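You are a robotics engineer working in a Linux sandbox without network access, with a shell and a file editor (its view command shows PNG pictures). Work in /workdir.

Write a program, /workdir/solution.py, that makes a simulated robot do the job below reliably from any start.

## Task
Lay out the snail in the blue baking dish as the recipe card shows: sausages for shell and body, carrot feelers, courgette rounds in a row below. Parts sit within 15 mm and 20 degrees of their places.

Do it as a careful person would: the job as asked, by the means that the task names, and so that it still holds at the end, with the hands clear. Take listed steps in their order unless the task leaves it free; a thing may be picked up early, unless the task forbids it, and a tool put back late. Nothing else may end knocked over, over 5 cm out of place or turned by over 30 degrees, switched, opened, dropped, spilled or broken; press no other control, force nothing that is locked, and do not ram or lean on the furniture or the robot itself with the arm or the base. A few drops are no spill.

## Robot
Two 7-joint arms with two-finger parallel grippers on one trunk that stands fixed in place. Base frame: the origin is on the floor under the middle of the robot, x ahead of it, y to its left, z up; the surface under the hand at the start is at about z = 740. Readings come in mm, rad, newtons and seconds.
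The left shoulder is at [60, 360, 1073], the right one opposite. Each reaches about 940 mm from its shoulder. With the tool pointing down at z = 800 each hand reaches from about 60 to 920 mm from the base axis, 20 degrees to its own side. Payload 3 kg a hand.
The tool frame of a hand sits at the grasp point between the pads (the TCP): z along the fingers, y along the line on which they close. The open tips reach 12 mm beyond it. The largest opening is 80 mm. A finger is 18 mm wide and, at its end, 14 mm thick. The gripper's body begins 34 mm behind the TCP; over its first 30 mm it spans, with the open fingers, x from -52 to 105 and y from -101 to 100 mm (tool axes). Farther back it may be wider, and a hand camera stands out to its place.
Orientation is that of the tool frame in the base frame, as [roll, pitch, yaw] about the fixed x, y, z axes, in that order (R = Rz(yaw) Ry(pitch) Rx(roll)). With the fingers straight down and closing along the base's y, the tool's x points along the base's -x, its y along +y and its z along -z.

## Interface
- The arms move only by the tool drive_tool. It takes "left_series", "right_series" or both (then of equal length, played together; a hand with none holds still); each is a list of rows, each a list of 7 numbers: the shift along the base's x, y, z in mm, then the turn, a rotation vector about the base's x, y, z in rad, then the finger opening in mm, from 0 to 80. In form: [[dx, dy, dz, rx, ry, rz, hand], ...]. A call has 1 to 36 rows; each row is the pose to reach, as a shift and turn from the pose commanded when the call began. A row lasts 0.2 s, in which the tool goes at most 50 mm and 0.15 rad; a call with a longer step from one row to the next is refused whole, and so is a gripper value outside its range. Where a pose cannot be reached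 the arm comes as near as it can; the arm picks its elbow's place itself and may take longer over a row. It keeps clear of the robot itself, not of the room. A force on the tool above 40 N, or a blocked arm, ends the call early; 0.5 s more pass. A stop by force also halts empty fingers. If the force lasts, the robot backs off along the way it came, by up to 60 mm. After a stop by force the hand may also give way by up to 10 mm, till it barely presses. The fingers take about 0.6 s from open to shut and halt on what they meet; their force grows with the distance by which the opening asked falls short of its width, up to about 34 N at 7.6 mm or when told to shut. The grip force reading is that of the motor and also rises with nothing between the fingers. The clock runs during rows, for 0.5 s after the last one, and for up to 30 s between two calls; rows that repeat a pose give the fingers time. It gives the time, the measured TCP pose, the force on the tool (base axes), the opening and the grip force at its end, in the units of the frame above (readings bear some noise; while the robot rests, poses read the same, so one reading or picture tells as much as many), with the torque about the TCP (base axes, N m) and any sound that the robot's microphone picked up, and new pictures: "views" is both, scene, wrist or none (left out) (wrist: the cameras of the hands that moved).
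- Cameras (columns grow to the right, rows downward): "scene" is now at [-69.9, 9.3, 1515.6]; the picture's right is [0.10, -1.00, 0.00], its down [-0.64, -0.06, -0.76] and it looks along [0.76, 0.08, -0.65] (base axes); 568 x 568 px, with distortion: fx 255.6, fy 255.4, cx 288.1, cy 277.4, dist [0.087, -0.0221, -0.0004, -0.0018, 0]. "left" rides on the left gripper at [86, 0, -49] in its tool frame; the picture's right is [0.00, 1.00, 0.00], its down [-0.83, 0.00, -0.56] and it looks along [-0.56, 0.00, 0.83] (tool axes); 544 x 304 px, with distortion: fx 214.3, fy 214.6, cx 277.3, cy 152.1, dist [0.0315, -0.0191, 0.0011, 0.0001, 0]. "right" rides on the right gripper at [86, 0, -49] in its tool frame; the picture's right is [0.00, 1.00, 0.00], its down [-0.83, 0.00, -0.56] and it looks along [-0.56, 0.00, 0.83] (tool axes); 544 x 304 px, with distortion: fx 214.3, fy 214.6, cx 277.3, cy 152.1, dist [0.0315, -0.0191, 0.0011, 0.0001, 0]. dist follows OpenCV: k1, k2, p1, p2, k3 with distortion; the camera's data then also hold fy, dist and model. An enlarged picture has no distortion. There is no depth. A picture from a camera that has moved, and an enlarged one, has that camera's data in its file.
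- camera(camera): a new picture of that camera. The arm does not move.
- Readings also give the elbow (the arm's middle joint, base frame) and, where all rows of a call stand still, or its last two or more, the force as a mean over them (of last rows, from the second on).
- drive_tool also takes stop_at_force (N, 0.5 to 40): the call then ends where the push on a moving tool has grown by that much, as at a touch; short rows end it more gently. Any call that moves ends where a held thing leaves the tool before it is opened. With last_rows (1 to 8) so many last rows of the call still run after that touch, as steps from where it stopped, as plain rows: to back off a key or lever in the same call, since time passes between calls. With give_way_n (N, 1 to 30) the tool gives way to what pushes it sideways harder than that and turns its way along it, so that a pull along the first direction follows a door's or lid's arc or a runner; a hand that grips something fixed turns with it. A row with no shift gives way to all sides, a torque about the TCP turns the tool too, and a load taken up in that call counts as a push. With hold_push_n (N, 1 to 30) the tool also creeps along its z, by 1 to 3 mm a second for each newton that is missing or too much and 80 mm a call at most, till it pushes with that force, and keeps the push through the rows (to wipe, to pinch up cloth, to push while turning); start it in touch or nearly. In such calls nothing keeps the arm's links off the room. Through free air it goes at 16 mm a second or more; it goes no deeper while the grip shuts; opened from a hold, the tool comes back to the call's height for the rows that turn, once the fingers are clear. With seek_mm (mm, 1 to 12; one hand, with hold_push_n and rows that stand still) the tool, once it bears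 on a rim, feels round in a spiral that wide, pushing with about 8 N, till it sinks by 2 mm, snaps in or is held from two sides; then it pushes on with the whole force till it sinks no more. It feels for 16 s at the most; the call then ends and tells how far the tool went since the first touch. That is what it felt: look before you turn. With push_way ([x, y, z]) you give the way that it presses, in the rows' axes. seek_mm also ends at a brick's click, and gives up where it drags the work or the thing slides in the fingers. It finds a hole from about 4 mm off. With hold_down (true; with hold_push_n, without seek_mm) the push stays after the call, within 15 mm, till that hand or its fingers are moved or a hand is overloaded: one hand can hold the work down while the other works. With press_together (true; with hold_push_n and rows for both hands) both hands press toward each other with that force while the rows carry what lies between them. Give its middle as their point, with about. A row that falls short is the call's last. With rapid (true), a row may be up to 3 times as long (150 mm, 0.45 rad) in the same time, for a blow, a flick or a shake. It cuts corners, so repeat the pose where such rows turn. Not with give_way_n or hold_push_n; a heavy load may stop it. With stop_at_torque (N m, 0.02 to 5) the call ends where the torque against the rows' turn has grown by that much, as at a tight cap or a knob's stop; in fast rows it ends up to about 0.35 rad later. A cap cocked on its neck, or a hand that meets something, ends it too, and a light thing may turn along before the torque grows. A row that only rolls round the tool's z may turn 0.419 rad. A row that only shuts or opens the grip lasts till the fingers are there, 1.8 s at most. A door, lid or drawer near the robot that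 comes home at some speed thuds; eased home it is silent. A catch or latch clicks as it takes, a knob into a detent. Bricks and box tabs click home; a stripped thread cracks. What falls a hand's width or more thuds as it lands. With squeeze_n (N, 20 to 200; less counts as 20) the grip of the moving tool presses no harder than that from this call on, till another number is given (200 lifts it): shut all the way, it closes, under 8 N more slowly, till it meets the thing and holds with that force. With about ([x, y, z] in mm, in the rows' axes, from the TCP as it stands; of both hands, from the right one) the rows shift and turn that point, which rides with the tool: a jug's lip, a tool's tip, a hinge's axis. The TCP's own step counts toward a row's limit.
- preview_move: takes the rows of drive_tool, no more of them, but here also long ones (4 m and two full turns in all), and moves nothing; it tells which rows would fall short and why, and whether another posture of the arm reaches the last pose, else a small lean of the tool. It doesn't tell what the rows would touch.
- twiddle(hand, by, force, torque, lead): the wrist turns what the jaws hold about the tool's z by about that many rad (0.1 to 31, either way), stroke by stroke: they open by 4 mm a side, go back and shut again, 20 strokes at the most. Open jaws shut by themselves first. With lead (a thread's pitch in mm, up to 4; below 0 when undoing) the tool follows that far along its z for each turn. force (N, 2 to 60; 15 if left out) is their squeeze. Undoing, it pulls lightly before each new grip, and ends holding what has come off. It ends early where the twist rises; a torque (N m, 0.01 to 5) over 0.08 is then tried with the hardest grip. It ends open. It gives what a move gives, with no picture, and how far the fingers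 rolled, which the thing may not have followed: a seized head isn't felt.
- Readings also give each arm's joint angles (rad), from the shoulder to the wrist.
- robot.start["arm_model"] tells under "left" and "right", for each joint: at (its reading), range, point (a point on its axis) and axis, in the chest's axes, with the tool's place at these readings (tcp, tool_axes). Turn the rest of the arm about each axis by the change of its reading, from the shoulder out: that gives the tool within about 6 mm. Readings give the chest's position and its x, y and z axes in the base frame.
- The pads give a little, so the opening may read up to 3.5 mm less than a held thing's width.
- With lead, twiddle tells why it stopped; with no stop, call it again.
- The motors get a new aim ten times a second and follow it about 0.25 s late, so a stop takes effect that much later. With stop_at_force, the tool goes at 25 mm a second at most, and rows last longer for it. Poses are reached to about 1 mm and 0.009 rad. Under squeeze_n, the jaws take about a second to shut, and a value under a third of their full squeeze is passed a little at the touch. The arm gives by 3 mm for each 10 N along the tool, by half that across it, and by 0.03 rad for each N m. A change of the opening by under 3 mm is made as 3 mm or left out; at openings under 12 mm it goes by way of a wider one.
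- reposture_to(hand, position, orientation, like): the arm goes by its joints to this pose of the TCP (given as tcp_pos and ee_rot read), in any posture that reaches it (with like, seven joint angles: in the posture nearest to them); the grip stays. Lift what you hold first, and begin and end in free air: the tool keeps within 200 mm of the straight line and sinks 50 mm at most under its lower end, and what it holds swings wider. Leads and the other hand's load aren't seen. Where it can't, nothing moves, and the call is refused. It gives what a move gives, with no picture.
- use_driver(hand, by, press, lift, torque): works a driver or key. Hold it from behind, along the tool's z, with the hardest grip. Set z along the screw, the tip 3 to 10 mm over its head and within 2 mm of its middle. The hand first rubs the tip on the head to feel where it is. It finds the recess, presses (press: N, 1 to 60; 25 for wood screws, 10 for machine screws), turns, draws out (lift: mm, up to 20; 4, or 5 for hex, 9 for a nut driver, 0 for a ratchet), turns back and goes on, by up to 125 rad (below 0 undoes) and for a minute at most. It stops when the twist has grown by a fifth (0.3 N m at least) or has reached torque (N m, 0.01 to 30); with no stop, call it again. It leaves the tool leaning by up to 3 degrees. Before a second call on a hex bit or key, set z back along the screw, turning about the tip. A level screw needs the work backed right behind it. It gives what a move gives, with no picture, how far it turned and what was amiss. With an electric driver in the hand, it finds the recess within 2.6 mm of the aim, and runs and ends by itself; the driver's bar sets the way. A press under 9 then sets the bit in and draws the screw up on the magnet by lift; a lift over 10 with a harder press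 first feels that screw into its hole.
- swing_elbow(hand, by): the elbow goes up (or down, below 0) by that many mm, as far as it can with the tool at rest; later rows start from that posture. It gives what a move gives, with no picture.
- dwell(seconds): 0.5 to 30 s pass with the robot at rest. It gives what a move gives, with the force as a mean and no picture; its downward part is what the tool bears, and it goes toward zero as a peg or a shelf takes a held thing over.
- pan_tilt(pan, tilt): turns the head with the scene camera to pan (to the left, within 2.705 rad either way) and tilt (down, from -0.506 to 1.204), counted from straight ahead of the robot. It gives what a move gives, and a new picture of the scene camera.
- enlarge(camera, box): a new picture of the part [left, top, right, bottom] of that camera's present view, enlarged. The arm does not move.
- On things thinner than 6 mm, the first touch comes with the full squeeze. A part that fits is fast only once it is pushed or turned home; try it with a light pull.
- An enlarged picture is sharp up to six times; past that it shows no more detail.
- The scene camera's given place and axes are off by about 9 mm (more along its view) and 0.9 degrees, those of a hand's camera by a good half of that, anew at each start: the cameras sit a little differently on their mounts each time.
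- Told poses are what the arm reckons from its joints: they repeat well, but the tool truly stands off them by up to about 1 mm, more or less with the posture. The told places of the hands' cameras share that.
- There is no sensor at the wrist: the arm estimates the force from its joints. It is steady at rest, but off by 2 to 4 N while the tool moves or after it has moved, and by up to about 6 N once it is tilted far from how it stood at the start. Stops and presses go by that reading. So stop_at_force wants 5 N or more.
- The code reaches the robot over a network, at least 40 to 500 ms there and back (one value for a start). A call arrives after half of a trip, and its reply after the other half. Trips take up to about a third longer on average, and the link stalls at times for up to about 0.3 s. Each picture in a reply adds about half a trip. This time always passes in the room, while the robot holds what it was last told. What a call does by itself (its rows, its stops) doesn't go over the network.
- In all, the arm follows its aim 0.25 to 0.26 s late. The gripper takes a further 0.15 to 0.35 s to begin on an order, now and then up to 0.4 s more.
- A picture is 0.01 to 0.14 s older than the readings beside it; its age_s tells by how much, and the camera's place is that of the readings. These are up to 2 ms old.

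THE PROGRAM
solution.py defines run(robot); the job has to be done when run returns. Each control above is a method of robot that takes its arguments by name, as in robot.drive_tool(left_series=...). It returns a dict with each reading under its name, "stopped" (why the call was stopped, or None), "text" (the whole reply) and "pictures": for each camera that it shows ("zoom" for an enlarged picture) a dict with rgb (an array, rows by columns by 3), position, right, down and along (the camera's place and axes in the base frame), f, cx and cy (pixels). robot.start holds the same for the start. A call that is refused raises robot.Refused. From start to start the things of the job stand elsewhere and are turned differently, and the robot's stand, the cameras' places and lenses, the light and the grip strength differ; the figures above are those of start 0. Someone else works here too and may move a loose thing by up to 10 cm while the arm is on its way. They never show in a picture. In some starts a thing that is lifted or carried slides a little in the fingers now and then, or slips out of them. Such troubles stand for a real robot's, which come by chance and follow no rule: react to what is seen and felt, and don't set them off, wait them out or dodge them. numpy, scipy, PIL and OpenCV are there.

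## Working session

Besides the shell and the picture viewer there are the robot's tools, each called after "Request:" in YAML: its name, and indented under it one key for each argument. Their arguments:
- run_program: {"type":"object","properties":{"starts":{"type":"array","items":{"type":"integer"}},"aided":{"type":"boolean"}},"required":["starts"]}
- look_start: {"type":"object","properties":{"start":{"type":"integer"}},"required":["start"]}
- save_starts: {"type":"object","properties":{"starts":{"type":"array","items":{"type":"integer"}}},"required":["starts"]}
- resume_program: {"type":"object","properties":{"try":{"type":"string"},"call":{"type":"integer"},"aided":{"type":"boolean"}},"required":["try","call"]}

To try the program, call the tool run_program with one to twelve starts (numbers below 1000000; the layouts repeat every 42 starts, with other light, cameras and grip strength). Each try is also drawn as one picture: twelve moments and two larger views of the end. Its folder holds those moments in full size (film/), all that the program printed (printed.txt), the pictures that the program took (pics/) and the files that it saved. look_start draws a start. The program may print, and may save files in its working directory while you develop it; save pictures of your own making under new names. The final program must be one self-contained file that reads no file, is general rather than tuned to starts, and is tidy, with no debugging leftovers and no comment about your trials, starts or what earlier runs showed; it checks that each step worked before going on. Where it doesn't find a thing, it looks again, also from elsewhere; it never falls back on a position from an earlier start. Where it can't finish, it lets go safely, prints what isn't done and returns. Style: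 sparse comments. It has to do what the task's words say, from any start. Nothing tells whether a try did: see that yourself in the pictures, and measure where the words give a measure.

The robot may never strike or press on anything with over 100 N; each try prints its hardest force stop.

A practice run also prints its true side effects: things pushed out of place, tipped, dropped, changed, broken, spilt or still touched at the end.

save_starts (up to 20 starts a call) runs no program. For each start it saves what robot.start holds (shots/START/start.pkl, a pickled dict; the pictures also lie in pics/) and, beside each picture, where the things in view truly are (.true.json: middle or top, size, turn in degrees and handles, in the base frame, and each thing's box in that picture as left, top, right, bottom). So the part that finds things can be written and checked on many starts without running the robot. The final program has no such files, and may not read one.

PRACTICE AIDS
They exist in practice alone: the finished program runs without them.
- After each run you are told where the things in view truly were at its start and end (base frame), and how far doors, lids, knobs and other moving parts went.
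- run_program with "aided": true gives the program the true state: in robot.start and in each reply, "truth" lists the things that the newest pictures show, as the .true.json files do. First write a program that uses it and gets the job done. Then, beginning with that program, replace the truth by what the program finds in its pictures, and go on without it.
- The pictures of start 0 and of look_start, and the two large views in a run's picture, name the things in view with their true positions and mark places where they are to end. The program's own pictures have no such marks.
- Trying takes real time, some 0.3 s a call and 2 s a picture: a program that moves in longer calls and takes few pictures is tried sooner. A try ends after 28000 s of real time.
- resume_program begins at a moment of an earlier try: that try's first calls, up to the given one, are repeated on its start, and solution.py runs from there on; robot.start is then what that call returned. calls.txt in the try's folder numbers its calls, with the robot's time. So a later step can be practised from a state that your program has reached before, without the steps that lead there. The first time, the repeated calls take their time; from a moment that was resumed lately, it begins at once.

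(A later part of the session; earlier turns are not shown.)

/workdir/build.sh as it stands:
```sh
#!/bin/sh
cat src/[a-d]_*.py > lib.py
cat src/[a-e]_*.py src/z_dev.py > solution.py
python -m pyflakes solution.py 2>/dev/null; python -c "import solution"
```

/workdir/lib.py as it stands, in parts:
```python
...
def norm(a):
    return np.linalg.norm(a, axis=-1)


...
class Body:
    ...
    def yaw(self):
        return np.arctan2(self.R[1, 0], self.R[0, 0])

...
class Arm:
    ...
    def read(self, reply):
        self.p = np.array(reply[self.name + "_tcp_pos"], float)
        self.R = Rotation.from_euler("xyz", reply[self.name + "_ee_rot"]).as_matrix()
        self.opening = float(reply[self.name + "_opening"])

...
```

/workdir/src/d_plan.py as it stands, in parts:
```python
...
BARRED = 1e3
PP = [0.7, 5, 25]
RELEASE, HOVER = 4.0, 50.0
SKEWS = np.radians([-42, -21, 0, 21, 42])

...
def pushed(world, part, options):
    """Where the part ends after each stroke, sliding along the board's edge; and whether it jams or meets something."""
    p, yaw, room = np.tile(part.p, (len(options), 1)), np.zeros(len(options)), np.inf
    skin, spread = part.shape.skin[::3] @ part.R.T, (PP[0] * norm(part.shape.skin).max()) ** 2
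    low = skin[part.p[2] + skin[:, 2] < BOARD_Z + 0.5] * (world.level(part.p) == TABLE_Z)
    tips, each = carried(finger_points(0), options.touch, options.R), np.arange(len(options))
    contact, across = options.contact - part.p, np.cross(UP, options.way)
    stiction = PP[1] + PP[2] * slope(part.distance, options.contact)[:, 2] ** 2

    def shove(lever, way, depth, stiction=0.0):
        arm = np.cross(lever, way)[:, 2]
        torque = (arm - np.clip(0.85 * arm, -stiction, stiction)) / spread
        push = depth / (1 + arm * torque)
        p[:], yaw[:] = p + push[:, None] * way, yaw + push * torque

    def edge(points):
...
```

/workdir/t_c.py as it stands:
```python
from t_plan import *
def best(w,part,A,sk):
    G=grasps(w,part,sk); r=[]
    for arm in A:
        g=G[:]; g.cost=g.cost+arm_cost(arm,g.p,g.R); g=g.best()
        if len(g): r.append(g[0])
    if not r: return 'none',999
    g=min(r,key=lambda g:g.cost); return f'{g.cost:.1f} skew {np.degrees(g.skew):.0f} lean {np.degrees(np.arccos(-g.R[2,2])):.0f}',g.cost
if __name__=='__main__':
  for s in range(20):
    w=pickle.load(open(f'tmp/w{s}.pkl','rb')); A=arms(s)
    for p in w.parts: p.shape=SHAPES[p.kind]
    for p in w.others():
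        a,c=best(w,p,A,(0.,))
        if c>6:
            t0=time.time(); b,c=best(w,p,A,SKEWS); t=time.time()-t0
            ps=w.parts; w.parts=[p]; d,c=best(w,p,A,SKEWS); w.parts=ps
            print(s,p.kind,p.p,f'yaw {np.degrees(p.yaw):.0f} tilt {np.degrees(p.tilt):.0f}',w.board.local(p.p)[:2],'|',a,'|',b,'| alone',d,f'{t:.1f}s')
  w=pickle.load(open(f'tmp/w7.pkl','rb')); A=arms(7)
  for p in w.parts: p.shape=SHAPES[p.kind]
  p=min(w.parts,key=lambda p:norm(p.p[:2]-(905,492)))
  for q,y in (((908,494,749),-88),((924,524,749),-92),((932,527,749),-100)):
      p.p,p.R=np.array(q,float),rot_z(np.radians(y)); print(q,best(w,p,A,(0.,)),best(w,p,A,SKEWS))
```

```bash
cd /workdir && cat src/e_job.py
```

```text
# ---------------------------------------------------------------- the job

# Where a hand looks from: ahead of, outward of and above the board's middle; the tool's turn and lean.
SURVEY = [(-60, 20, 184, 1.2, 0), (-70, 60, 254, 0.3, 0), (-30, 130, 254, -1.3, 0), (-200, 290, 214, 0, -0.2),
          (-10, 330, 184, 0, 0), (-50, 420, 184, -1.3, 0), (80, 370, 184, -2.8, 0.25)]
SLOTS = [slot for step in RECIPE for slot in step]


class Job:
    def __init__(self, robot):
        self.robot, self.world, self.dish_moved = robot, None, False
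        self.arms = [Arm(robot, "left", 1), Arm(robot, "right", -1)]
        self.laid, self.tries, self.last, self.troubles = {}, dict.fromkeys(SLOTS, 0), None, 0

    def attempt(self, step, *arguments):
        """Do a step; if it goes wrong, say so and give False."""
        try:
            step(*arguments)
            return True
        except (Mishap, self.robot.Refused) as trouble:
            print(f"Trouble: {trouble}.")
            self.troubles += 1
            return False

    def park(self, arm):
        if arm.at(arm.rest, DOWN):
            return
        if self.world:
            arm.travel(self.world, arm.rest, DOWN)
        elif arm.move((arm.rest, DOWN)):
            raise Mishap(f"the {arm.name} hand can't move aside")

    def use(self, arm):
        self.park(self.arms[arm is self.arms[0]])

    def nearest_arm(self, p):
        return min(self.arms, key=lambda arm: norm(arm.shoulder - p))

    # ------------------------------------------------------------ looking

    def find_dish(self):
        for arm in self.arms:
            self.park(arm)
        for pan, tilt in ((None, None), (0.0, 0.8), (0.3, 0.65), (-0.3, 0.65), (0.0, 0.5)):
            reply = self.robot.camera(camera="scene") if pan is None else self.robot.pan_tilt(pan=pan, tilt=tilt)
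            place = spot_dish(View(reply["pictures"]["scene"], Camera()))
            if place:
                return place
        raise Mishap("the blue dish isn't in sight")

    def look_over(self, arm, stations, twist=0.0):
        self.use(arm)
        return [arm.look(self.world, self.world.board.world(np.array([ahead, arm.side * outward, above])), turn + twist, lean)
                for ahead, outward, above, turn, lean in stations]

    def survey(self, stations=SURVEY, twist=0.0):
        first, second = sorted(self.arms, key=lambda arm: arm.at(arm.rest, DOWN))
        return self.look_over(first, stations, twist) + self.look_over(second, stations, twist)

    def begin(self):
        self.world = world = World(*self.find_dish())
        views = self.survey()
        calibrate(world, views)
        if agreement(world, world.dish, views)[0] < 0.6:
            raise Mishap("the dish isn't where it seemed to be")
        detect(world, views)
        refine(world, views)

    def follow_dish(self):
        """Find the dish anew; what lies in it has gone with it."""
        world, old = self.world, self.world.dish
        x, y, yaw = self.find_dish()
        world.dish = old.moved((x, y, old.p[2]), rot_z(yaw))
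        views = self.survey(SURVEY[:3])
        adjust(world, [world.dish], views, (30, 20, 12, 8, 5, 3, 2), sliding)
        for part in world.others():
            if rect_distance(old.local(part.p), *Dish.size) < 0:
                part.p, part.R = world.dish.world(old.local(part.p)), world.dish.R @ old.R.T @ part.R
                part.views = []
        review(world, views)
        self.dish_moved = False

    def look_round(self, p, twist):
        arm = self.nearest_arm(p)
        self.use(arm)
        return [arm.look(self.world, np.array([p[0], p[1], z]), turn - twist)
                for z, turn in ((880, 0.9), (930, -0.3), (880, -1.5))]

    def locate(self):
        """Find what is missing: first round the place where it was, then everywhere."""
        if self.dish_moved:
            self.follow_dish()
        for part in self.world.parts:
            if not part.known and part.searches < 3:
                if part.p.any():
                    review(self.world, self.look_round(part.p, 0.3 * part.searches))
                if not part.known:
                    twist = (-0.4, 0.4, -0.8)[part.searches]
                    for other in self.world.parts:
                        other.searches += 1
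                    review(self.world, self.survey(twist=twist))
        for part in self.world.others():
            part.searches = 0

    def check_dish(self, arm):
        """Where the hand's view casts doubt on the dish's place, look from higher up."""
        if not dish_stands(self.world, [arm.view]) and not contents_stand(self.world, arm.view):
            debug("   dish in doubt")
            pose = arm.aim_p, arm.aim_R
            self.confirm_dish(self.look_over(arm, SURVEY[:2]))
            arm.travel(self.world, *pose, look=True)

    def confirm_dish(self, views):
        self.dish_moved = not dish_stands(self.world, views)
        if self.dish_moved:
            raise Mishap("the dish has moved")

    def check_parts(self, view):
        """Track the parts in a new view; whether all of them lie as they were thought to."""
        still = True
        for part in self.world.others():
            before = part.moved(part.p, part.R)
            part.known = track(self.world, part, [view])
            shift, turn = part.offset(before)
            if not part.known or shift > 2.5: debug(f"   track {part.kind} {before.p} known {part.known} {shift:.1f} {turn:.2f}")
            still &= part.known and shift < 4 and turn < 0.12
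        return still

    # ------------------------------------------------------------ handling

    def approach(self, arm, part, p, R, opening):
        """Hover, look once more, and go down to the pose by feel; gives the shift that the look called for."""
        self.use(arm)
        arm.grip, before = float(np.clip(opening, 0, 80)), part.moved(part.p, part.R)
        arm.travel(self.world, p - HOVER * R[:, 2], R, look=True)
        self.check_dish(arm)
        if not self.check_parts(arm.view):
            raise Mishap("something has moved")
        shift = part.world(before.local(p)) - p
        if abs(arm.opening - arm.grip) > 2:
            arm.set_grip(arm.grip)
        hover = p + shift - HOVER * R[:, 2], R
        if arm.move(hover, (p + shift, R), stop_at_force=8) and norm(arm.p - p - shift) > 3:
            debug("   stop at", arm.p, "for", p + shift)
            arm.move(hover)
            part.known = False
            raise Mishap(f"the fingers met something above the {part.kind}")
        return shift

    def withdraw(self, arm):
        back = arm.aim_p - 32 * arm.aim_R[:, 2]
        if arm.move((back, arm.aim_R), (back + 40 * UP, arm.aim_R), look=True):
            arm.see()

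    def pick(self, arm, part, grasp):
        self.approach(arm, part, grasp.p, grasp.R, grasp.opening)
        arm.set_grip(0)
        if abs(grasp.width - arm.opening - 2) > 2: debug(f"   opening {arm.opening:.1f} for {grasp.width:.1f}")
        if not 0.6 * grasp.width - 1 < arm.opening < grasp.width + 4 + 20 * abs(grasp.skew):
            arm.set_grip(grasp.opening)
            self.withdraw(arm)
            part.known = False
            raise Mishap(f"the fingers didn't shut on the {part.kind}")
        arm.load, arm.hold, part.views = part, grasp[None], []
        arm.hold.cost = np.zeros(1)

    def reach(self, arm, options):
        """The grasps that this arm can get to."""
        options = options[:]
        hover = carried(HAND_POINTS, options.p - HOVER * options.R[..., 2], options.R)
        options.cost = (options.cost + arm_cost(arm, options.p, options.R) + 0.3 * arm.at(arm.rest, DOWN)
                        + cramp(self.world.card_distance(hover).min(-1), 12, 4, 7)
                        + 0.04 * abs(arm.angles(options.p, options.R)[1] - arm.angles(arm.p, arm.R)[1]))
        return options.best()

    def plan(self, part, goal, skews=(0.0,)):
        """Ways to move the part, cheapest first: cost, arm, grasp, and whether it goes straight to the goal."""
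        plans, every = [], grasps(self.world, part, skews)
        for arm in self.arms:
            options = self.reach(arm, every)
            if not options:
                continue
            direct = goal and layings(self.world, arm, part, goal, options[options.skew == 0], disc(6, 3), 300)
            if direct:
                plans.append((direct.cost[0], arm, direct[0], True))
            options.cost = options.cost + relay_cost(part, options) + 2.5 + 3 * part.relays
            options = options.best()
            if options:
                plans.append((options.cost[0], arm, options[0], False))
        return sorted(plans, key=lambda plan: plan[0])

    def relay(self, arm, goal):
        """Where to set the held part down in the open, best placed for going on to the goal."""
        world, part = self.world, arm.load
        options = relays(world, arm, part, arm.hold, self.nearest_arm(goal.p) if goal else arm, goal)
        if not options:
            raise Mishap(f"there is no room for the {part.kind}")
        if goal:
            options = options.distinct(options.to_R[:, :2, 0] * 1.5, options.to_p[:, :2] / 90)[:6]
            pose = part.p, part.R
            for k in range(len(options)):
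                self.release_at(part, options.to_p[k], options.to_R[k], arm.hold)
                options.cost[k] += min([plan[0] for plan in self.plan(part, goal) if plan[3]] + [30])
            part.p, part.R = pose
            debug("   relay costs", options.cost)
        return options.best()[0]

    def release_at(self, part, p, R, hold):
        part.p, part.R = p + R @ hold.held_p[0], R @ hold.held_R[0]
        part.face_up()
        adopt(part, laid_flat(self.world, part))

    def carry(self, arm, goal, direct):
        """Lay the held part at the goal, or else in the open."""
        world, part, hold = self.world, arm.load, arm.hold
        aims = direct and layings(world, arm, part, goal, hold, disc(8, 2), 50)
        aim = aims[0] if aims else self.relay(arm, goal)
        arm.travel(world, aim.to_p + HOVER * UP, aim.to_R, look=True)
        if not self.dish_moved:
            self.check_dish(arm)
        part.p, part.R = arm.p + arm.R @ hold.held_p[0], arm.R @ hold.held_R[0]
        seen = part.relays < 3 and fit_held(world, part, arm.view)
        _d = (part.p - arm.p) @ arm.R - hold.held_p[0], np.degrees(rotvec(arm.R.T @ part.R @ hold.held_R[0].T))
        if norm(_d[0]) > 1 or norm(_d[1]) > 2: debug(f"   held {seen} {agreement(world, part, [arm.view])[0]:.2f}", *_d, arm.opening)
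        if arm.opening < 4:
            raise Mishap(f"the {part.kind} has slipped out")
        hold.held_p, hold.held_R = ((part.p - arm.p) @ arm.R)[None], (arm.R.T @ part.R)[None]
        if aims:
            aims = layings(world, arm, part, goal, hold, disc(8, 2), 50)
            if not aims:
                part.relays += 1
                return self.carry(arm, goal, False)
            p, R = aims.to_p[0], aims.to_R[0]
            if aims.cost[0] > 1.5: debug(f"   aim cost {aims.cost[0]:.1f} shift", p + R @ hold.held_p[0] - goal.p)
        else:
            R = aim.to_R
            p = resting(world, part.shape, aim.to_p, R, hold.held_p[0], hold.held_R[0], aim.width)[0]
        if norm(p + HOVER * UP - arm.p) > 15 or norm(rotvec(R @ arm.R.T)) > 0.15:
            arm.travel(world, p + HOVER * UP, R)
        stop = arm.move((p + HOVER * UP, R), (p - 1.0 * UP, R), stop_at_force=6)
        if stop and (abs(arm.p[2] - p[2]) > 1.5 or "as much as" not in stop): debug("   set-down stop", arm.p - p, stop[:75] if "as much as" not in stop else "")
        if stop and (arm.p[2] > p[2] + 9 or arm.opening < 4):
            raise Mishap(f"the {part.kind} didn't come down")
        self.let_go(arm, RELEASE if aims else 14)
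        self.check_parts(arm.view)

    def let_go(self, arm, gap):
        self.release_at(arm.load, arm.p, arm.R, arm.hold)
        arm.load, width = None, min(arm.hold.width[0], arm.opening + 3.5)
        arm.set_grip(max(width, arm.opening + 1) + gap)
        self.withdraw(arm)

    def nudge(self, arm, part, stroke):
        shift = self.approach(arm, part, stroke.p, stroke.R, 0)
        arm.move((stroke.to_p + shift, stroke.R), stop_at_force=12)
        arm.move((arm.aim_p - 4 * stroke.way, stroke.R))
        self.withdraw(arm)
        part.p, part.R, part.known = stroke.result.p, stroke.result.R, False

    def shift(self, parts, goal):
        """Bring one of the parts to the goal or nearer to that end; with no goal, out of the way."""
        best = None
        for part in parts:
            plans = self.plan(part, goal)
            if plans and (not best or plans[0][0] < best[0] - 1):
                best = *plans[0], part
            if best and best[0] < 2:
                break
        if not best or best[0] > 9:
            part = self.last = best[4] if best else parts[0]
            arm = self.nearest_arm(part.p)
            now = freeing_cost(self.world, arm, part)
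            cost, stroke = nudge_plan(self.world, arm, part) if now > 6 else (BARRED, None)
            if cost < now - 1.5:
                debug(f"  nudge {part.kind} {part.p} {np.degrees(part.yaw):.0f} now {now:.1f} then {cost:.1f} to {stroke.result.p} {np.degrees(stroke.result.yaw):.0f}")
                return self.nudge(arm, part, stroke)
            plans = self.plan(part, goal, SKEWS)
            if not plans:
                return self.make_room(part, goal)
            best = *plans[0], part
        cost, arm, grasp, direct, part = best
        debug(f"  {arm.name} takes {part.kind} {part.p} tilt {np.degrees(part.tilt):.0f} cost {cost:.1f} direct {direct} lean {np.degrees(np.arccos(-grasp.R[2, 2])):.0f}")
        self.last = part
        self.pick(arm, part, grasp)
        part.relays += not direct
        self.carry(arm, goal, direct)

    def make_room(self, part, goal):
        """Take a neighbour away from a part that can't be gripped."""
        skin = part.world(part.shape.skin)
        crowd = [other for other in self.world.others(part)
                 if other not in self.laid.values() and other.distance(skin).min() < 30]
        if not goal or not crowd:
            part.known = False
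            raise Mishap(f"the {part.kind} can't be gripped")
        self.shift(crowd, None)

    def recover(self):
        """Get the hands empty and off the work."""
        for arm in self.arms:
            for _ in range(3):
                if not arm.load:
                    break
                arm.set_grip(0)
                if arm.opening < 4:
                    self.release_at(arm.load, arm.p, arm.R, arm.hold)
                    arm.load.known, arm.load = False, None
                    break
                if self.dish_moved:
                    self.attempt(self.follow_dish)
                self.attempt(self.carry, arm, None, False)
            if arm.load:
                arm.move((np.array([*arm.p[:2], TABLE_Z]), arm.R), stop_at_force=6)
                part = arm.load
                self.let_go(arm, 14)
                part.known = False
            if arm.tangled and self.world:
                self.attempt(arm.untangle, self.world)

    # ------------------------------------------------------------ the recipe

    def in_place(self, part, slot, strict=False):
        shift, turn = part.offset(self.world.goal(slot))
        return part.known and part.tilt < 0.2 and shift < (9 if strict else 13) and turn < np.radians(11 if strict else 17)

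    def advance(self, slot):
        """Take one step toward filling the slot, unless it is filled or no part is left for it."""
        self.locate()
        world, goal = self.world, self.world.goal(slot)
        self.laid.pop(slot, None)
        free = [part for part in world.others() if part not in self.laid.values()]
        parts = sorted((part for part in free if part.kind == goal.kind), key=lambda part: norm(part.p - goal.p))
        begun = [part for part in parts if norm(part.p - goal.p) < 30] or [part for part in parts if part is self.last]
        parts = begun[:1] or parts[:3]
        if parts and self.in_place(parts[0], slot, strict=self.tries[slot] < 4):
            self.laid[slot] = parts[0]
        elif parts:
            if self.tries[slot] > 0: debug(f"{slot} try {self.tries[slot] + 1}")
            skin = goal.world(goal.shape.skin)
            blockers = [part for part in free if part is not parts[0] and part.distance(skin).min() < 14]
            self.shift(blockers or parts, None if blockers else goal)

    def fill(self, slot):
        while self.tries[slot] < 14 and self.troubles < 40:
            if not self.attempt(self.advance, slot):
                self.recover()
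            if slot in self.laid or all(part.kind != slot[0] or part.searches >= 3 or part in self.laid.values()
                                        for part in self.world.parts):
                return
            self.tries[slot] += 1

    def missing(self):
        return [slot for slot in SLOTS if slot not in self.laid or not self.in_place(self.laid[slot], slot)]

    def inspect(self):
        views = self.survey(SURVEY[:3])
        self.confirm_dish(views)
        adjust(self.world, [self.world.dish], views, (8, 5, 3, 2), sliding)
        for part in self.world.others():
            chosen = best_views(part, views, least=0.4)
            if len(chosen) > 1:
                found, quality = fit(self.world, part, chosen, (6, 4, 3, 2), part)
                adopt(part, found)
                part.known = quality > 0.55
        self.locate()

    def work(self):
        for _ in range(3):
            if self.attempt(self.begin):
                break
            self.recover()
        else:
            return
        for _ in range(3):
            for step in RECIPE:
                for slot in step + step:
                    self.fill(slot)
            if self.attempt(self.inspect) and not self.missing():
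                return
            self.recover()
            for part in self.world.parts:
                part.searches = min(part.searches, 2)


def run(robot):
    job = Job(robot)
    try:
        job.work()
    finally:
        job.recover()
        for arm in job.arms:
            job.attempt(job.park, arm)
    debug("END", " ".join(f"{slot[0][:2]}:{part.offset(job.world.goal(slot))[0]:.0f}/{np.degrees(part.offset(job.world.goal(slot))[1]):.0f}" for slot, part in job.laid.items()), "DISH", job.world.dish.p[0], job.world.dish.p[1], job.world.dish.yaw)
    for kind, right, above, _ in job.missing():
        print(f"Not done: the {kind} {right:.0f} mm right of and {above:.0f} mm above the dish's middle.")
    if not job.missing():
        print("The snail is laid out.")
```

```bash
cd /workdir && cat src/b_vision.py && cat src/z_dev.py
```

```text
# ---------------------------------------------------------------- vision

class Camera:
    """A camera's white point, and its mounting error as a shift and turn in its own axes."""

    def __init__(self):
        self.white, self.shift, self.turn = np.zeros(3), np.zeros(3), np.zeros(3)


class View:
    def __init__(self, picture, camera, tool=None):
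        self.camera, self.rgb, self.scores = camera, picture["rgb"], {}
        u, _, vt = np.linalg.svd(np.array([picture["right"], picture["down"], picture["along"]], float))
        self.told_R, self.told_p = u @ vt, np.array(picture["position"], float)
        self.f = np.array([picture["f"], picture.get("fy", picture["f"])])
        self.centre = np.array([picture["cx"], picture["cy"]])
        self.lens = np.array(picture.get("dist", np.zeros(5)), float)
        self.tool, self.mask = tool, None

    @property
    def p(self):
        return self.told_p + self.camera.shift @ self.told_R

    @property
    def R(self):
        return self.told_R @ rot(self.camera.turn @ self.told_R).T

    def project(self, points):
        q = (points - self.p) @ self.R.T
        x, y = (q[..., k] / np.maximum(q[..., 2], 1e-3) for k in (0, 1))
        r2 = np.minimum(x * x + y * y, 2.6)
        k1, k2, p1, p2, k3 = self.lens
        gain = 1 + r2 * (k1 + r2 * (k2 + r2 * k3))
        x, y = x * gain + 2 * p1 * x * y + p2 * (r2 + 2 * x * x), y * gain + p1 * (r2 + 2 * y * y) + 2 * p2 * x * y
        return np.clip(np.stack([x, y], -1) * self.f + self.centre, -5000, 5000)

    def shows(self, points):
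        """Whether the points fall in the picture, clear of the fingers."""
        if self.mask is None:
            self.mask = np.zeros(self.rgb.shape[:2], np.uint8)
            self.mask[3:-3, 3:-3] = 1
            if self.tool:
                p, R, opening = self.tool
                for finger in np.split(finger_points(opening), 2):
                    root = finger[finger[:, 2] < 0]
                    for piece in (finger[finger[:, 2] > -4] - 1.5 * UP, np.vstack([root, root * (1, 1, 0) - 34 * UP])):
                        hull = cv2.convexHull(np.int32(self.project(piece @ R.T + p)))
                        cv2.fillPoly(self.mask, [hull], 0)
                        cv2.polylines(self.mask, [hull], True, 0, 6)
        pixels = np.int32(np.clip(self.project(points) + 0.5, 0, np.array(self.mask.shape[::-1]) - 1))
        return self.mask[pixels[..., 1], pixels[..., 0]] > 0

    def log_colour(self):
        return np.log(cv2.GaussianBlur(self.rgb.astype(np.float32), (0, 0), 0.8) + 8)

    def score(self, colour, points):
        """How much the picture has that colour at the points, from 0 to 1."""
        if colour not in self.scores:
            red, green, blue = np.moveaxis(self.log_colour() - self.camera.white, -1, 0)
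            u, v = red - green, green - blue
            greenness = np.minimum(v - 1.4 * u, v - 0.85 * u)
            wood = greenness[(u > 0.06) & (u < 0.3)]
            wood = np.clip(np.percentile(wood, 85), 0.01, 0.09) if len(wood) > 3000 else 0.01
            value = {"meat": (u - 0.65 * v - 0.05) / 0.15, "red": (u - 0.14) / 0.24,
                     "orange": np.minimum((u + v - 0.45) / 0.36, (v - 0.7 * u - 0.01) / 0.14),
                     "green": np.minimum(greenness - wood - 0.02, 0.25 - u) / 0.11,
                     "blue": -(u + v + 0.05) / 0.24, "white": 1.25 - (u + v) / 0.28}[colour]
            self.scores[colour] = np.clip(value, 0, 1).astype(np.float32)
        pixels = self.project(points)
        return map_coordinates(self.scores[colour], [pixels[..., 1], pixels[..., 0]], order=1, mode="nearest")

    def merit(self, points):
        """Near, steep views count the most."""
        sight = self.p - points
        return self.shows(points) * (sight[..., 2] / norm(sight)) * (200 / norm(sight))


def balance_white(world, views):
    grid = np.array([(x, side * y, 6.0) for x in range(-150, 151, 15) for y in range(250, 411, 15) for side in (1, -1)])
    points = world.board.world(grid)
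    for camera in {view.camera for view in views}:
        samples = []
        for view in (view for view in views if view.camera is camera):
            pixels = np.int32(view.project(points[view.shows(points) & ~world.hidden(view.p, points)]))
            samples.append(view.log_colour()[pixels[:, 1], pixels[:, 0]])
            view.scores = {}
        samples = np.vstack(samples)
        camera.white = np.median(samples - samples[:, 1:2], 0)


def overlapped(world, view, points, colour, skip):
    """Whether another part covers the points in the view, or joins them in the same colour."""
    result = np.zeros(len(points), bool)
    eye = view.p
    sight, depth = unit(points - eye), norm(points - eye)
    for part in world.others(skip):
        if norm(np.cross(part.p - eye, sight)).min(initial=99) < 60:
            beads = part.world(part.shape.beads) - eye
            along = sight @ beads.T
            near = dot(beads, beads) - along ** 2 < (part.shape.bead_radius + 1.0) ** 2
            alike = (part.shape.colour == "green") == (colour == "green")
            result |= (near & ((along < depth[:, None] + 5) | alike)).any(1)
    return result


def find_edges(world, body, view, span, skip):
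    """Visible outline points of a body, their normals, the way from them to the seen edge, and px per mm."""
    eye = view.p
    points, normals = body.shape.outline(body.local(eye))
    points, normals = body.world(points), normals @ body.R.T
    shown = view.shows(points) & view.shows(points + normals) & ~world.hidden(eye, points + 0.6 * UP)
    points, normals = points[shown], normals[shown]
    shown = ~overlapped(world, view, points, body.shape.colour, skip)
    points, normals = points[shown], normals[shown]
    scale = norm(view.project(points + normals) - view.project(points))
    if not len(points):
        return points, normals, scale, scale
    pitch = np.maximum(0.5 / scale, 0.3)
    count = int(span / np.median(pitch)) + 8
    steps = np.arange(-count, count + 1)
    colour = "red" if body.kind == "carrot" else body.shape.colour
    profile = view.score(colour, points[:, None] + (pitch[:, None] * steps)[..., None] * normals[:, None])
    smooth = uniform_filter1d(profile, 5, axis=1)
    drop = smooth[:, :-9] - smooth[:, 9:]
    above, below = profile[:, 4:-5], profile[:, 5:-4]
    valid = (above >= 0.5) & (below < 0.5) & (drop > 0.4)
    way = pitch[:, None] * (steps[4:-5] + (above - 0.5) / np.maximum(above - below, 1e-6))
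    pick = np.arange(len(points)), np.where(valid, drop - 0.4 * abs(way) / span, -9).argmax(1)
    return points, normals, np.where(valid[pick], way[pick], np.nan), scale


def adjust(world, bodies, views, spans, stiffness, cameras=(), skip=None):
    """Move the bodies, and the mounts of the given cameras, till the outlines lie on the seen edges.

    stiffness(body) weighs a body's shift and turn away from the pose that it had before, and its blur in px."""
    anchors = [(body.p.copy(), body.R, stiffness(body)) for body in bodies]
    size = 7 * len(bodies) + 6 * len(cameras)
    for span in spans:
        rows, ways, prior, pull = [], [], np.zeros((size, size)), np.zeros(size)
        for i, body in enumerate(bodies):
            k = 7 * i
            p, R, weight = anchors[i]
            prior[k:k + 7, k:k + 7] = weight
            pull[k:k + 7] = weight @ np.r_[p - body.p, rotvec(R @ body.R.T), 0]
            for view in views:
                points, normals, way, scale = find_edges(world, body, view, span, skip or body)
                seen = ~np.isnan(way)
                points, normals, scale = points[seen], normals[seen], np.minimum(scale[seen], 2.0)
                row = np.zeros((len(points), size))
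                row[:, k:k + 7] = np.c_[normals, np.cross(points - body.p, normals), 1 / scale]
                if view.camera in cameras:
                    j = 7 * len(bodies) + 6 * cameras.index(view.camera)
                    row[:, j:j + 6] = -np.c_[normals @ view.told_R.T, np.cross(points - view.p, normals) @ view.told_R.T]
                rows.append(row * scale[:, None])
                ways.append(way[seen] * scale)
        for i, camera in enumerate(cameras):
            j = 7 * len(bodies) + 6 * i
            weight = np.array([5, 5, 12, 0.012, 0.012, 0.012]) ** -2.0
            prior[j:j + 6, j:j + 6], pull[j:j + 6] = np.diag(weight), -weight * np.r_[camera.shift, camera.turn]
        rows, ways, step = np.vstack(rows), np.concatenate(ways), np.zeros(size)
        for width in (0.6 * span, 0.3 * span, 0.25 * span):
            weighted = rows.T / (1 + ((ways - rows @ step) / width) ** 2)
            step = np.linalg.solve(weighted @ rows + prior, weighted @ ways + pull)
        for i, body in enumerate(bodies):
            body.p, body.R = body.p + step[7 * i:7 * i + 3], rot(step[7 * i + 3:7 * i + 6]) @ body.R
        for i, camera in enumerate(cameras):
            change = step[7 * len(bodies) + 6 * i:][:6]
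            camera.shift, camera.turn = camera.shift + change[:3], camera.turn + change[3:]


def leeway(*sigmas):
    return np.diag(np.array(sigmas, float) ** -2)


def sliding(body):
    return leeway(20, 20, 0.01, 1e-4, 1e-4, 0.5, 0.35)


def floating(body):
    return leeway(20, 20, 8, 0.4, 0.4, 0.5, 0.35)


def agreement(world, body, views, skip=None, tolerance=1.4):
    """The share of the visible outline that lies on an edge, and how many of its points are visible."""
    hits = total = 0
    for view in views:
        _, _, way, scale = find_edges(world, body, view, tolerance + 2.1, skip or body)
        seen = ~np.isnan(way)
        swell = np.clip(np.median(way[seen]), 0, 1.5) if seen.any() else 0
        miss = np.where(seen, way - swell, 99) / np.maximum(1.6 / scale, tolerance)
        hits, total = hits + (1 / (1 + miss ** 4)).sum(), total + len(way)
    return hits / max(total, 1), total


def best_views(body, views, count=4, least=0.12):
    merit = [view.merit(body.world(body.shape.beads)).mean() for view in views]
    return [views[i] for i in np.argsort(merit)[::-1][:count] if merit[i] > least]


def laid_flat(world, body):
    flat = body.moved(body.p, rot(swing(body.R[:, 2], UP)) @ body.R)
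    flat.p[2], flat.flat = world.level(body.p) + body.shape.half_height, True
    return flat


def fit(world, guess, views, spans, skip):
    """The pose near the guess that the views show, taken as flat where that fits as well; and its agreement."""
    free = guess.moved(guess.p, guess.R)
    free.views, free.flat = views, False
    adjust(world, [free], views, spans, floating, skip=skip)
    free.face_up()
    options = [(free, 0.0)]
    flat = laid_flat(world, free)
    if abs(flat.p[2] - free.p[2]) < 6:
        adjust(world, [flat], views, (4, 3, 2), sliding, skip=skip)
        skin = flat.world(flat.shape.skin)
        alone = np.ptp(world.level(flat.p + 1.1 * (skin - flat.p))) == 0 and world.part_distance(skin, skip).min() > -2
        if world.fixed_distance(skin).min() > -2.5:
            options.append((flat, 0.2 if alone else 0.06))
    best = guess, 0.0, 0.0
    for body, bonus in options:
        quality, total = agreement(world, body, views, skip)
        skin = body.world(body.shape.skin)
        rests = world.fixed_distance(skin).min() > -6 and world.distance(skin, skip).min() < 6
        if rests and total >= 20 and (body.tilt < 1.2 or body.kind == "round") and quality + bonus > best[2]:
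            best = body, quality, quality + bonus
    return best[:2]


def adopt(part, found):
    part.p, part.R, part.flat, part.views, part.known = found.p, found.R, found.flat, found.views, True


def template_guesses(world, kind, blob, grid):
    """Flat poses of that kind which cover the blob of the top-down map best."""
    shape, cell = SHAPES[kind], norm(grid[0, 1] - grid[0, 0])
    span = np.arange(-30, 31) * cell
    patch = np.stack([*np.meshgrid(span, span, indexing="ij"), np.zeros((61, 61))], -1)
    found = []
    for yaw in [0.0] if kind == "round" else np.arange(0, PERIOD.get(kind, 2 * np.pi), np.pi / 12):
        distance = shape.distance(patch @ rot_z(yaw))
        inside, ring = distance < 0, (distance > 2) & (distance < 9)
        match = cv2.filter2D(blob, -1, np.float32(inside / inside.sum() - 0.7 * ring / ring.sum()),
                             borderType=cv2.BORDER_CONSTANT)
        at = np.unravel_index(match.argmax(), match.shape)
        found.append((match[at], laid_flat(world, Body(kind, grid[at], rot_z(world.board.yaw + yaw)))))
    found.sort(key=lambda pair: -pair[0])
    guesses = []
    for match, guess in found:
        if match > max(0.3, found[0][0] - 0.25) and all(guess.offset(other)[1] > 1 for other in guesses):
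            guesses.append(guess)
    return guesses[:2]


def detect(world, views):
    """Look in the views for the parts whose places aren't known."""
    xs, ys = np.meshgrid(np.arange(-340, 300, 2.0), np.arange(-590, 590, 2.0), indexing="ij")
    grid = world.board.world(np.stack([xs, ys, 0 * xs + 14], -1))
    points = grid.reshape(-1, 3)
    weights = [(view.merit(points) * ~world.hidden(view.p, points)) ** 6 for view in views]
    for colour in ("green", "orange", "meat"):
        if all(part.known for part in world.parts if part.shape.colour == colour):
            continue
        chart = sum(w * view.score(colour, points) for w, view in zip(weights, views)) / (sum(weights) + 1e-5)
        chart = np.float32(chart.reshape(xs.shape))
        chart = np.maximum(chart, binary_fill_holes(chart > 0.45) * np.float32(0.8 if colour == "green" else 0))
        tried = {}
        while True:
            missing = {part.kind: part for part in world.parts if not part.known and part.shape.colour == colour}
            for part in world.others():
                near = norm(grid - part.p) < 70
                chart[near] *= part.distance(grid[near] * (1, 1, 0) + part.p[2] * UP) > 3
            solid = cv2.morphologyEx(np.uint8(chart > 0.45), cv2.MORPH_OPEN, np.ones((4, 4)))
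            count, labels, stats, _ = cv2.connectedComponentsWithStats(solid)
            options = []
            for i in (i for i in range(1, count) if 50 < stats[i, 4] < 3000):
                left, top, width, height, _ = stats[i]
                box = np.s_[max(top - 12, 0):top + height + 12, max(left - 12, 0):left + width + 12]
                for kind in missing:
                    key = (kind, *stats[i])
                    if key not in tried:
                        tried[key] = fit_blob(world, kind, chart[box] * (labels[box] == i), grid[box], views)
                    found, quality = tried[key]
                    if quality > 0.6:
                        inside = labels[box] == i
                        distance = found.distance(grid[box] * (1, 1, 0) + found.p[2] * UP)
                        if inside[distance < 0].sum() > 0.5 * (distance < 0).sum():
                            options.append((quality + 0.5 * (distance[inside] < 4).mean(), key))
            if not options:
                break
            key = max(options)[1]
            adopt(missing[key[0]], tried[key][0])
            tried[key] = None, 0


def fit_blob(world, kind, blob, grid, views):
    best = None, 0.0
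    for leans in ([(0, 0)], [(0.7, 0), (-0.7, 0)] + [(0, 0.7), (0, -0.7), (1.5, 0), (0, 1.5)] * (kind == "round")):
        for guess in template_guesses(world, kind, blob, grid):
            chosen = best_views(guess, views)
            for lean in leans if chosen else ():
                start = guess.moved(guess.p, guess.R @ rot([*lean, 0]))
                best = max(best, fit(world, start, chosen, (12, 9, 6, 4, 3, 2), start), key=lambda pair: pair[1])
        if not 0.4 < best[1] < 0.85:
            break
    return best


def track(world, part, views):
    """Confirm or correct a part's pose by new views; False if they show that it isn't there."""
    views = best_views(part, views, least=0.45)
    if agreement(world, part, views)[1] < 18:
        return True
    trial = part.moved(part.p, part.R)
    adjust(world, [trial], views, (9, 6, 4, 3, 2), sliding, skip=part)
    shift, turn = trial.offset(part)
    quality = agreement(world, trial, views, part)[0]
    if quality > 0.55 and shift < 2.5 and turn < 0.07 and part.views:
        part.views = views + best_views(part, part.views, max(4 - len(views), 0))
        adjust(world, [part], part.views, (3, 2), sliding if part.flat else floating)
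    elif quality > 0.7 and part.flat and world.level(trial.p) == world.level(part.p):
        trial.views = views
        adopt(part, trial)
    else:
        rough = agreement(world, part, views, tolerance=3)[0]
        return shift < 3.5 and turn < 0.15 and rough > (0.55 if part.views else 0.75)
    return True


def review(world, views):
    """Bring the parts up to date with new views."""
    for part in world.others():
        part.known = track(world, part, views)
    for part in world.parts:
        if not part.known and best_views(part, views):
            found, quality = fit(world, part, best_views(part, views), (12, 9, 6, 4, 3, 2), part)
            if quality > 0.75:
                adopt(part, found)
    if len(world.others()) < len(world.parts):
        detect(world, views)


def beyond_noise(values, noise):
    return values ** 5 / (values ** 4 + np.array(noise) ** 4)


def fit_held(world, part, view):
    """Correct the pose of a part between the fingers where the view clearly shows that it has slid."""
    p, R, _ = view.tool
    pivot, to_tool = p + 5 * R[:, 2], np.eye(7)
    to_tool[:3, :3], to_tool[:3, 3:6], to_tool[3:6, 3:6] = R.T, np.cross(pivot - part.p, R.T), R.T
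    stiffness = to_tool.T @ leeway(1.5, 0.6, 1.5, 0.15, 0.1, 0.1, 1.5) @ to_tool
    quality, total = agreement(world, part, [view])
    best, found = max(quality + 0.25, 0.55), None
    for slide, pitch in [(0, 0)] + [(0, 0.35), (0, -0.35), (10, 0), (-10, 0)] * bool(quality < 0.35 and total >= 15):
        turn = rot(pitch * R[:, 1])
        trial = part.moved(pivot + turn @ (part.p - pivot) + slide * R[:, 0], turn @ part.R)
        adjust(world, [trial], [view], (9, 6, 4, 3, 2), lambda body: stiffness, skip=part)
        quality, total = agreement(world, trial, [view], part)
        if total >= 10 and quality > best:
            best, found = quality + 0.15, trial
    if found:
        sight = unit(pivot - view.p)
        axes = np.column_stack([sight, R[:, 1], np.cross(sight, R[:, 1])])
        shift = axes @ beyond_noise((found.world(part.local(pivot)) - pivot) @ axes, (12, 2, 2))
        turn = R @ beyond_noise(rotvec(found.R @ part.R.T) @ R, (0.2, 0.1, 0.14))
        part.p, part.R = pivot + shift + rot(turn) @ (part.p - pivot), rot(turn) @ part.R
    return bool(found)


def spot_dish(view):
    """The dish's rough place (x, y, yaw) in a view from the head, or None."""
    xs, ys = np.meshgrid(np.arange(300, 1100, 4.0), np.arange(-600, 600, 4.0), indexing="ij")
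    grid = np.stack([xs, ys, 0 * xs + (FLOOR_Z + RIM_Z) / 2], -1)
    colour = view.log_colour()
    pixels = view.project(grid)
    blue = map_coordinates(colour[..., 2] - colour[..., 0], [pixels[..., 1], pixels[..., 0]], order=1)
    for threshold in (0.26, 0.2, 0.34, 0.14, 0.42, 0.08):
        mask = cv2.morphologyEx(np.uint8(blue > threshold), cv2.MORPH_CLOSE, np.ones((3, 3)))
        mask = cv2.morphologyEx(np.uint8(binary_fill_holes(mask)), cv2.MORPH_OPEN, np.ones((7, 7)))
        for contour in cv2.findContours(mask, cv2.RETR_EXTERNAL, cv2.CHAIN_APPROX_NONE)[0]:
            (x, y), (a, b), angle = cv2.minAreaRect(np.float32(grid[contour[:, 0, 1], contour[:, 0, 0], :2]))
            area = 16 * cv2.contourArea(cv2.convexHull(contour))
            if 245 < min(a, b) < 320 and 360 < max(a, b) < 425 and area > 0.85 * a * b:
                return x, y, wrap(2 * np.radians(angle + (90 if a > b else 0))) / 2
    return None


def dish_stands(world, views):
    quality, total = agreement(world, world.dish, views, tolerance=4.5)
    return total < 15 or quality > 0.45


def contents_stand(world, view):
    """Whether the view shows parts in the dish, and where they were."""
    inside = [part for part in world.others() if world.level(part.p) == FLOOR_Z]
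    seen = np.reshape([agreement(world, part, [view], tolerance=3) for part in inside], (-1, 2))
    return seen[:, 0] @ seen[:, 1] > max(0.6 * seen[:, 1].sum(), 30)


def calibrate(world, views):
    """Fit the dish, the board and the cameras' mounts to the views."""
    cameras = list(dict.fromkeys(view.camera for view in views))
    balance_white(world, views)
    adjust(world, [world.dish], views, (30, 20, 12), sliding)
    adjust(world, [world.dish], views, (20, 12, 8, 5, 3, 2), sliding, cameras)
    world.board = world.board.moved(world.dish.p * (1, 1, 0) + (BOARD_Z - 6) * UP, world.dish.R)
    for view in views:
        view.mask = None
    balance_white(world, views)
    adjust(world, [world.board], views, (20, 10, 5, 3), sliding)


def refine(world, views):
    """Fit the mounts once more, to the parts that lie flat as well."""
    cameras = list(dict.fromkeys(view.camera for view in views))
    flat = [part for part in world.others() if part.flat]
    adjust(world, [world.dish, world.board] + flat, views, (3, 2, 2), sliding, cameras)
    for part in world.others():
        adopt(part, fit(world, part, part.views, (3, 2), part)[0])


# ---- dev recorder
import pickle as _pk, time as _time, traceback as _tb
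np.set_printoptions(suppress=True, precision=1, linewidth=200)
_lines, _recs = [], []


def debug(*a):
    _lines.append(f"[{len(_recs[-1].log) - 1 if _recs else 0}] " + " ".join(str(x) for x in a))


_print = print


def print(*a):
    debug("!!", *a)
    _print(*a)


class _Rec:
    def __init__(s, robot):
        s.r, s.start, s.Refused, s.log = robot, robot.start, robot.Refused, []
        s.keep("start", {}, robot.start)

    def keep(s, name, kw, rep):
        rep = dict(rep)
        rep["pictures"] = {k: dict(c, rgb=cv2.imencode(".png", c["rgb"])[1]) for k, c in (rep.get("pictures") or {}).items()}
        s.log.append((name, kw, rep))

    def __getattr__(s, name):
        def call(**kw):
            rep = getattr(s.r, name)(**kw)
            s.keep(name, kw, rep)
            return rep
        return call


_run = run


def run(robot):
    rec = _Rec(robot)
    _recs.append(rec)
    del _lines[:]
    t0, c0 = _time.time(), _time.process_time()
    try:
        _run(rec)
    except Exception:
        print(_tb.format_exc())
    finally:
        debug(f"real {_time.time() - t0:.0f} s, cpu {_time.process_time() - c0:.0f} s")
        _pk.dump(rec.log, open("log.pkl", "wb"))
        open("debug.txt", "w").write("\n".join(_lines) + "\n")
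```

```bash
cd /workdir && cat t_nudge.py t_d.py t_a.py rl.py pics.py; ls runs; ls runs/017_start5
```

```text
from t_c import *
cases=[(7,(905,492),None),(7,(905,492),((924,524,749),-96)),(7,(905,492),((932,527,749),-100)),(12,(857,269),None),(13,(487,328),None),(13,(862,-166),None),(18,(533,319),None),(7,(850,-72),None),(7,(897,-92),None),(17,(903,-311),None)]
for s,pos,st in [cases[int(a)] for a in sys.argv[1:]]:
    w=pickle.load(open(f'tmp/w{s}.pkl','rb')); A=arms(s)
    for p in w.parts: p.shape=SHAPES[p.kind]
    part=min(w.parts,key=lambda p:norm(p.p[:2]-pos)); arm=min(A,key=lambda a:norm(a.shoulder-part.p))
    if st: part.p,part.R=np.array(st[0],float),rot_z(np.radians(st[1]))
    if s==7 and part.kind=='long': w.parts=[part]
    for it in range(4):
        txt,c=best(w,part,A,SKEWS); c=freeing_cost(w,arm,part); txt+=f" free {c:.1f}"; t0=time.time()
        if it and c<6: print('    grasp',txt); break
        cost,n=nudge_plan(w,arm,part)
        if n is None: print(s,'no plan',txt,f'{time.time()-t0:.0f}s'); break
        print(s,part.kind,part.p,f'{np.degrees(part.yaw):.0f} now {txt}',f'{time.time()-t0:.0f}s',f'-> {cost:.1f}',n.contact-part.p,n.way[:2],n.stroke,'lean',f'{np.degrees(np.arccos(-n.R[2,2])):.0f}','->',(n.result.p-part.p)[:2],f'{np.degrees(wrap(n.result.yaw-part.yaw)):.0f}')
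        if cost>c-1.5: break
        part.p,part.R=n.result.p,n.result.R
from t_c import *
w=pickle.load(open(f'tmp/w7.pkl','rb')); A=arms(7)
for p in w.parts: p.shape=SHAPES[p.kind]
p=min(w.parts,key=lambda p:norm(p.p[:2]-(905,492))); w.parts=[p]
for y in (494,524,560):
  for x in (915,925,940):
    out=[]
    for yaw in (-130,-110,-100,-90,-80,-70,-50):
        p.p,p.R=np.array((x,y,749.)),rot_z(np.radians(yaw))
        out.append('  -- ' if w.fixed_distance(p.world(p.shape.skin)+UP).min()<-1 else f'{min(freeing_cost(w,A[0],p),99):5.1f}')
    print(x,y,*out)
import sys,os; sys.path.insert(0,os.path.dirname(sys.argv[1]))
import replay, pickle, numpy as np, solution as S, vis, rl, sys
views=[]
old=S.Arm.see
def see(self,reply=None):
    v=old(self,reply); v.i=self.robot.i; views.append(v); return v
S.Arm.see=see
job=replay.replay(sys.argv[1],int(sys.argv[2]))
for v in views: v.scores={}
job.robot=None
for a in job.arms: a.robot=None
pickle.dump((job,views),open(sys.argv[3],'wb'))
import pickle,sys,cv2,numpy as np
def load(path):
    L=pickle.load(open(path,'rb'))
    for n,kw,rep in L:
        for k,c in rep['pictures'].items(): c['rgb']=cv2.imdecode(c['rgb'],cv2.IMREAD_COLOR)
    return L
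if __name__=='__main__':
    np.set_printoptions(suppress=True,precision=2,linewidth=200)
    L=load(sys.argv[1]); a=int(sys.argv[2]) if len(sys.argv)>2 else 0; b=int(sys.argv[3]) if len(sys.argv)>3 else 9999
    for i,(n,kw,rep) in list(enumerate(L))[a:b]:
        h='left' if 'left_series' in kw else 'right' if 'right_series' in kw else None
        if h:
            S=np.array(kw[h+'_series'])
            print(i,h,len(S),S[-1],{k:v for k,v in kw.items() if 'series' not in k and v!='none'},rep[h+'_tcp_pos'],rep[h+'_ee_rot'],rep[h+'_opening'],rep['stopped'] or '', *( [rep[h+'_joint angles']] if '-j' in sys.argv else []))
        else: print(i,n,kw)
"""pics.py run call... : montage of the pictures of these calls"""
import sys,numpy as np,cv2,rl
L=rl.load(f'runs/{sys.argv[1]}/log.pkl'); ims=[]
for i in map(int,sys.argv[2:]):
    for k,c in L[i][2]['pictures'].items():
        im=c['rgb'].copy()
        if k=='scene': im=im[130:434,12:556].copy()
        ims.append(cv2.putText(im,f'{i} {k}',(4,16),0,0.6,(255,255,0),2))
n=3 if len(ims)>4 else 2
while len(ims)%n: ims.append(ims[0]*0)
cv2.imwrite('tmp/b.png',np.vstack([np.hstack(ims[i:i+n]) for i in range(0,len(ims),n)])[...,::-1])
002_start1
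003_start0
003_start1
004_start0
005_start0
006_start0
007_start0
007_start1
007_start13
007_start17
007_start6
007_start7
008_start0
009_start0
010_start12
010_start7
011_start1
011_start12
011_start13
011_start7
012_start0
012_start2
012_start3
012_start4
012_start5
012_start6
012_start8
012_start9
013_start10
013_start11
013_start14
013_start15
013_start16
013_start17
013_start18
013_start19
014_start0
015_start1
015_start2
015_start3
016_start12
016_start13
016_start4
016_start5
016_start6
016_start7
017_start10
017_start11
017_start14
017_start4
017_start5
017_start7
017_start8
017_start9
018_start7
019_start7
calls.txt
debug.txt
film
film.png
log.pkl
pics
printed.txt
solution.py
```

```bash
cd /workdir && export OMP_NUM_THREADS=1 && cp -r src tmp/src_019 && python - <<'E'
import re
p='src/d_plan.py'; s=open(p).read()
s=s.replace("PP = [0.7, 5, 25]\n","")
s=s.replace("(PP[0] * norm(part.shape.skin).max()) ** 2","(0.75 * norm(part.shape.skin).max()) ** 2")
s=s.replace("stiction = PP[1] + PP[2] * slope","stiction = 8 + 35 * slope")
s=s.replace("""        arm = np.cross(lever, way)[:, 2]
        torque = (arm - np.clip(0.85 * arm, -stiction, stiction)) / spread
        push = depth / (1 + arm * torque)
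        p[:], yaw[:] = p + push[:, None] * way, yaw + push * torque
""","""        moment = np.cross(lever, way)[:, 2]
        spin = (moment - np.clip(0.85 * moment, -stiction, stiction)) / spread
        push = depth / (1 + moment * spin)
        p[:], yaw[:] = p + push[:, None] * way, yaw + push * spin
""")
s=s.replace("SKEWS = np.radians([-42, -21, 0, 21, 42])","SKEWS = np.radians([-54, -40, -21, 0, 21, 40, 54])")
open(p,'w').write(s)
E
./build.sh; python t_d.py; cat runs/017_start5/debug.txt | cut -c1-160 | grep -n -i -A3 short
```

```text
915 494   --    --   10.1  10.9  10.1   --    -- 
925 494   --    7.7  10.7  11.2   8.6   7.6   -- 
940 494   4.4   8.5  13.8  14.7  14.5   9.1   4.9
915 524   --    --   10.5  11.2  10.4   --    -- 
925 524   --    7.2   8.4  11.3   9.2   8.2   -- 
940 524   4.8   8.9  14.1  99.0  99.0  11.8   5.5
915 560   --    --   11.3  11.2  11.1   --    -- 
925 560   --    7.4   8.2   8.6   9.6   9.2   -- 
940 560   3.3   6.0   9.1  99.0  99.0  99.0   6.4
25:[129]   left takes short [672.4 444.6 761. ] tilt 0 cost 1.8 direct True lean 0
26-[134]    aim cost 1.6 shift [ 4. -4. -0.]
27:[137]   left takes short [470.9 319.4 753.7] tilt 42 cost 2.6 direct False lean 7
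28-[140]    relay costs [2.1 2.1 2.1 2.1 2.1 2.1]
29:[144] ('short', -4.4, -0.5, -135) try 2
30:[144]   left takes short [571.6 439.2 761. ] tilt 0 cost 1.4 direct True lean 0
31-[148]    held True 0.59 [-0.3 -0.  -0.1] [-0.  -2.5  0. ] 17.4
32-[148]    aim cost 1.5 shift [-2. -4. -0.]
33-[151]    track tight [704.3 145.  767. ] known False 0.0 0.00
34:[151]    track short [743.5 120.1 767. ] known False 0.0 0.00
35-[154]   left takes straight [ 540.8 -164.9  761. ] tilt 0 cost 0.5 direct True lean 0
36-[161]    track tight [705.2 143.9 767. ] known False 0.0 0.00
37-[180]   right takes straight [ 739.8 -271.6  761. ] tilt 0 cost 0.1 direct True lean 0
```

```bash
cd /workdir && export OMP_NUM_THREADS=1 && python rl.py runs/017_start5/log.pkl 144 153 | cut -c1-260; python pics.py 017_start5 148 151 152 153; tail -3 runs/017_start5/debug.txt | cut -c1-300
```

```text
144 left 4 [ 0.13 -0.05 72.   -0.   -0.    0.   33.24] {'views': 'wrist'} [565.9, 436.2, 839.1] [3.14, -0.003, 3.138] 33.3 
145 left 3 [ 10.28   0.14 -22.06  -0.    -0.     0.16  33.51] {'views': 'wrist'} [576.8, 435.9, 816.7] [3.14, -0.005, -2.988] 33.3 
146 left 3 [ -0.21   0.29 -49.94  -0.    -0.     0.    33.51] {'stop_at_force': 8} [576.1, 436.0, 766.6] [3.14, -0.004, -2.99] 33.3 
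147 left 1 [ 0.08  0.05  0.09 -0.   -0.    0.    0.  ] {'squeeze_n': 20} [576.2, 436.0, 766.7] [3.141, 0.002, -2.984] 18.9 
148 left 13 [  91.61 -321.04   56.06   -0.      0.     -0.86    0.  ] {'views': 'wrist'} [668.2, 115.5, 823.3] [-3.137, 0.005, 2.445] 17.4 
149 left 4 [ -0.06  -0.08 -51.45   0.03   0.03  -0.     0.  ] {'stop_at_force': 6} [667.8, 115.3, 772.1] [-3.14, -0.045, 2.445] 17.4 
150 left 1 [ 0.04 -0.05 -0.16  0.   -0.   -0.   23.51] {'squeeze_n': 20} [667.8, 115.3, 771.2] [-3.14, -0.045, 2.445] 23.4 
151 left 4 [ 1.11 -0.95 72.08  0.   -0.   -0.   23.51] {'views': 'wrist'} [669.3, 114.4, 843.7] [3.142, -0.042, 2.445] 23.4 
152 left 13 [35.24 30.68 36.41 -0.   -0.05  1.28 23.51] {'views': 'wrist'} [704.2, 145.6, 880.4] [3.142, 0.0, -2.567] 23.4 
[214] END ro:1/0 ro:2/0 ro:3/0 ro:3/0 ro:3/0 ro:2/0 ro:1/0 ho:1/1 ti:2/1 lo:5/0 lo:5/1 sh:5/1 sh:4/2 st:2/0 st:1/1 ca:1/1 ca:0/1 DISH 669.6879207571976 120.55381520884038 -0.00031555285078400534
[214] !! The snail is laid out.
[214] real 944 s, cpu 55 s
```

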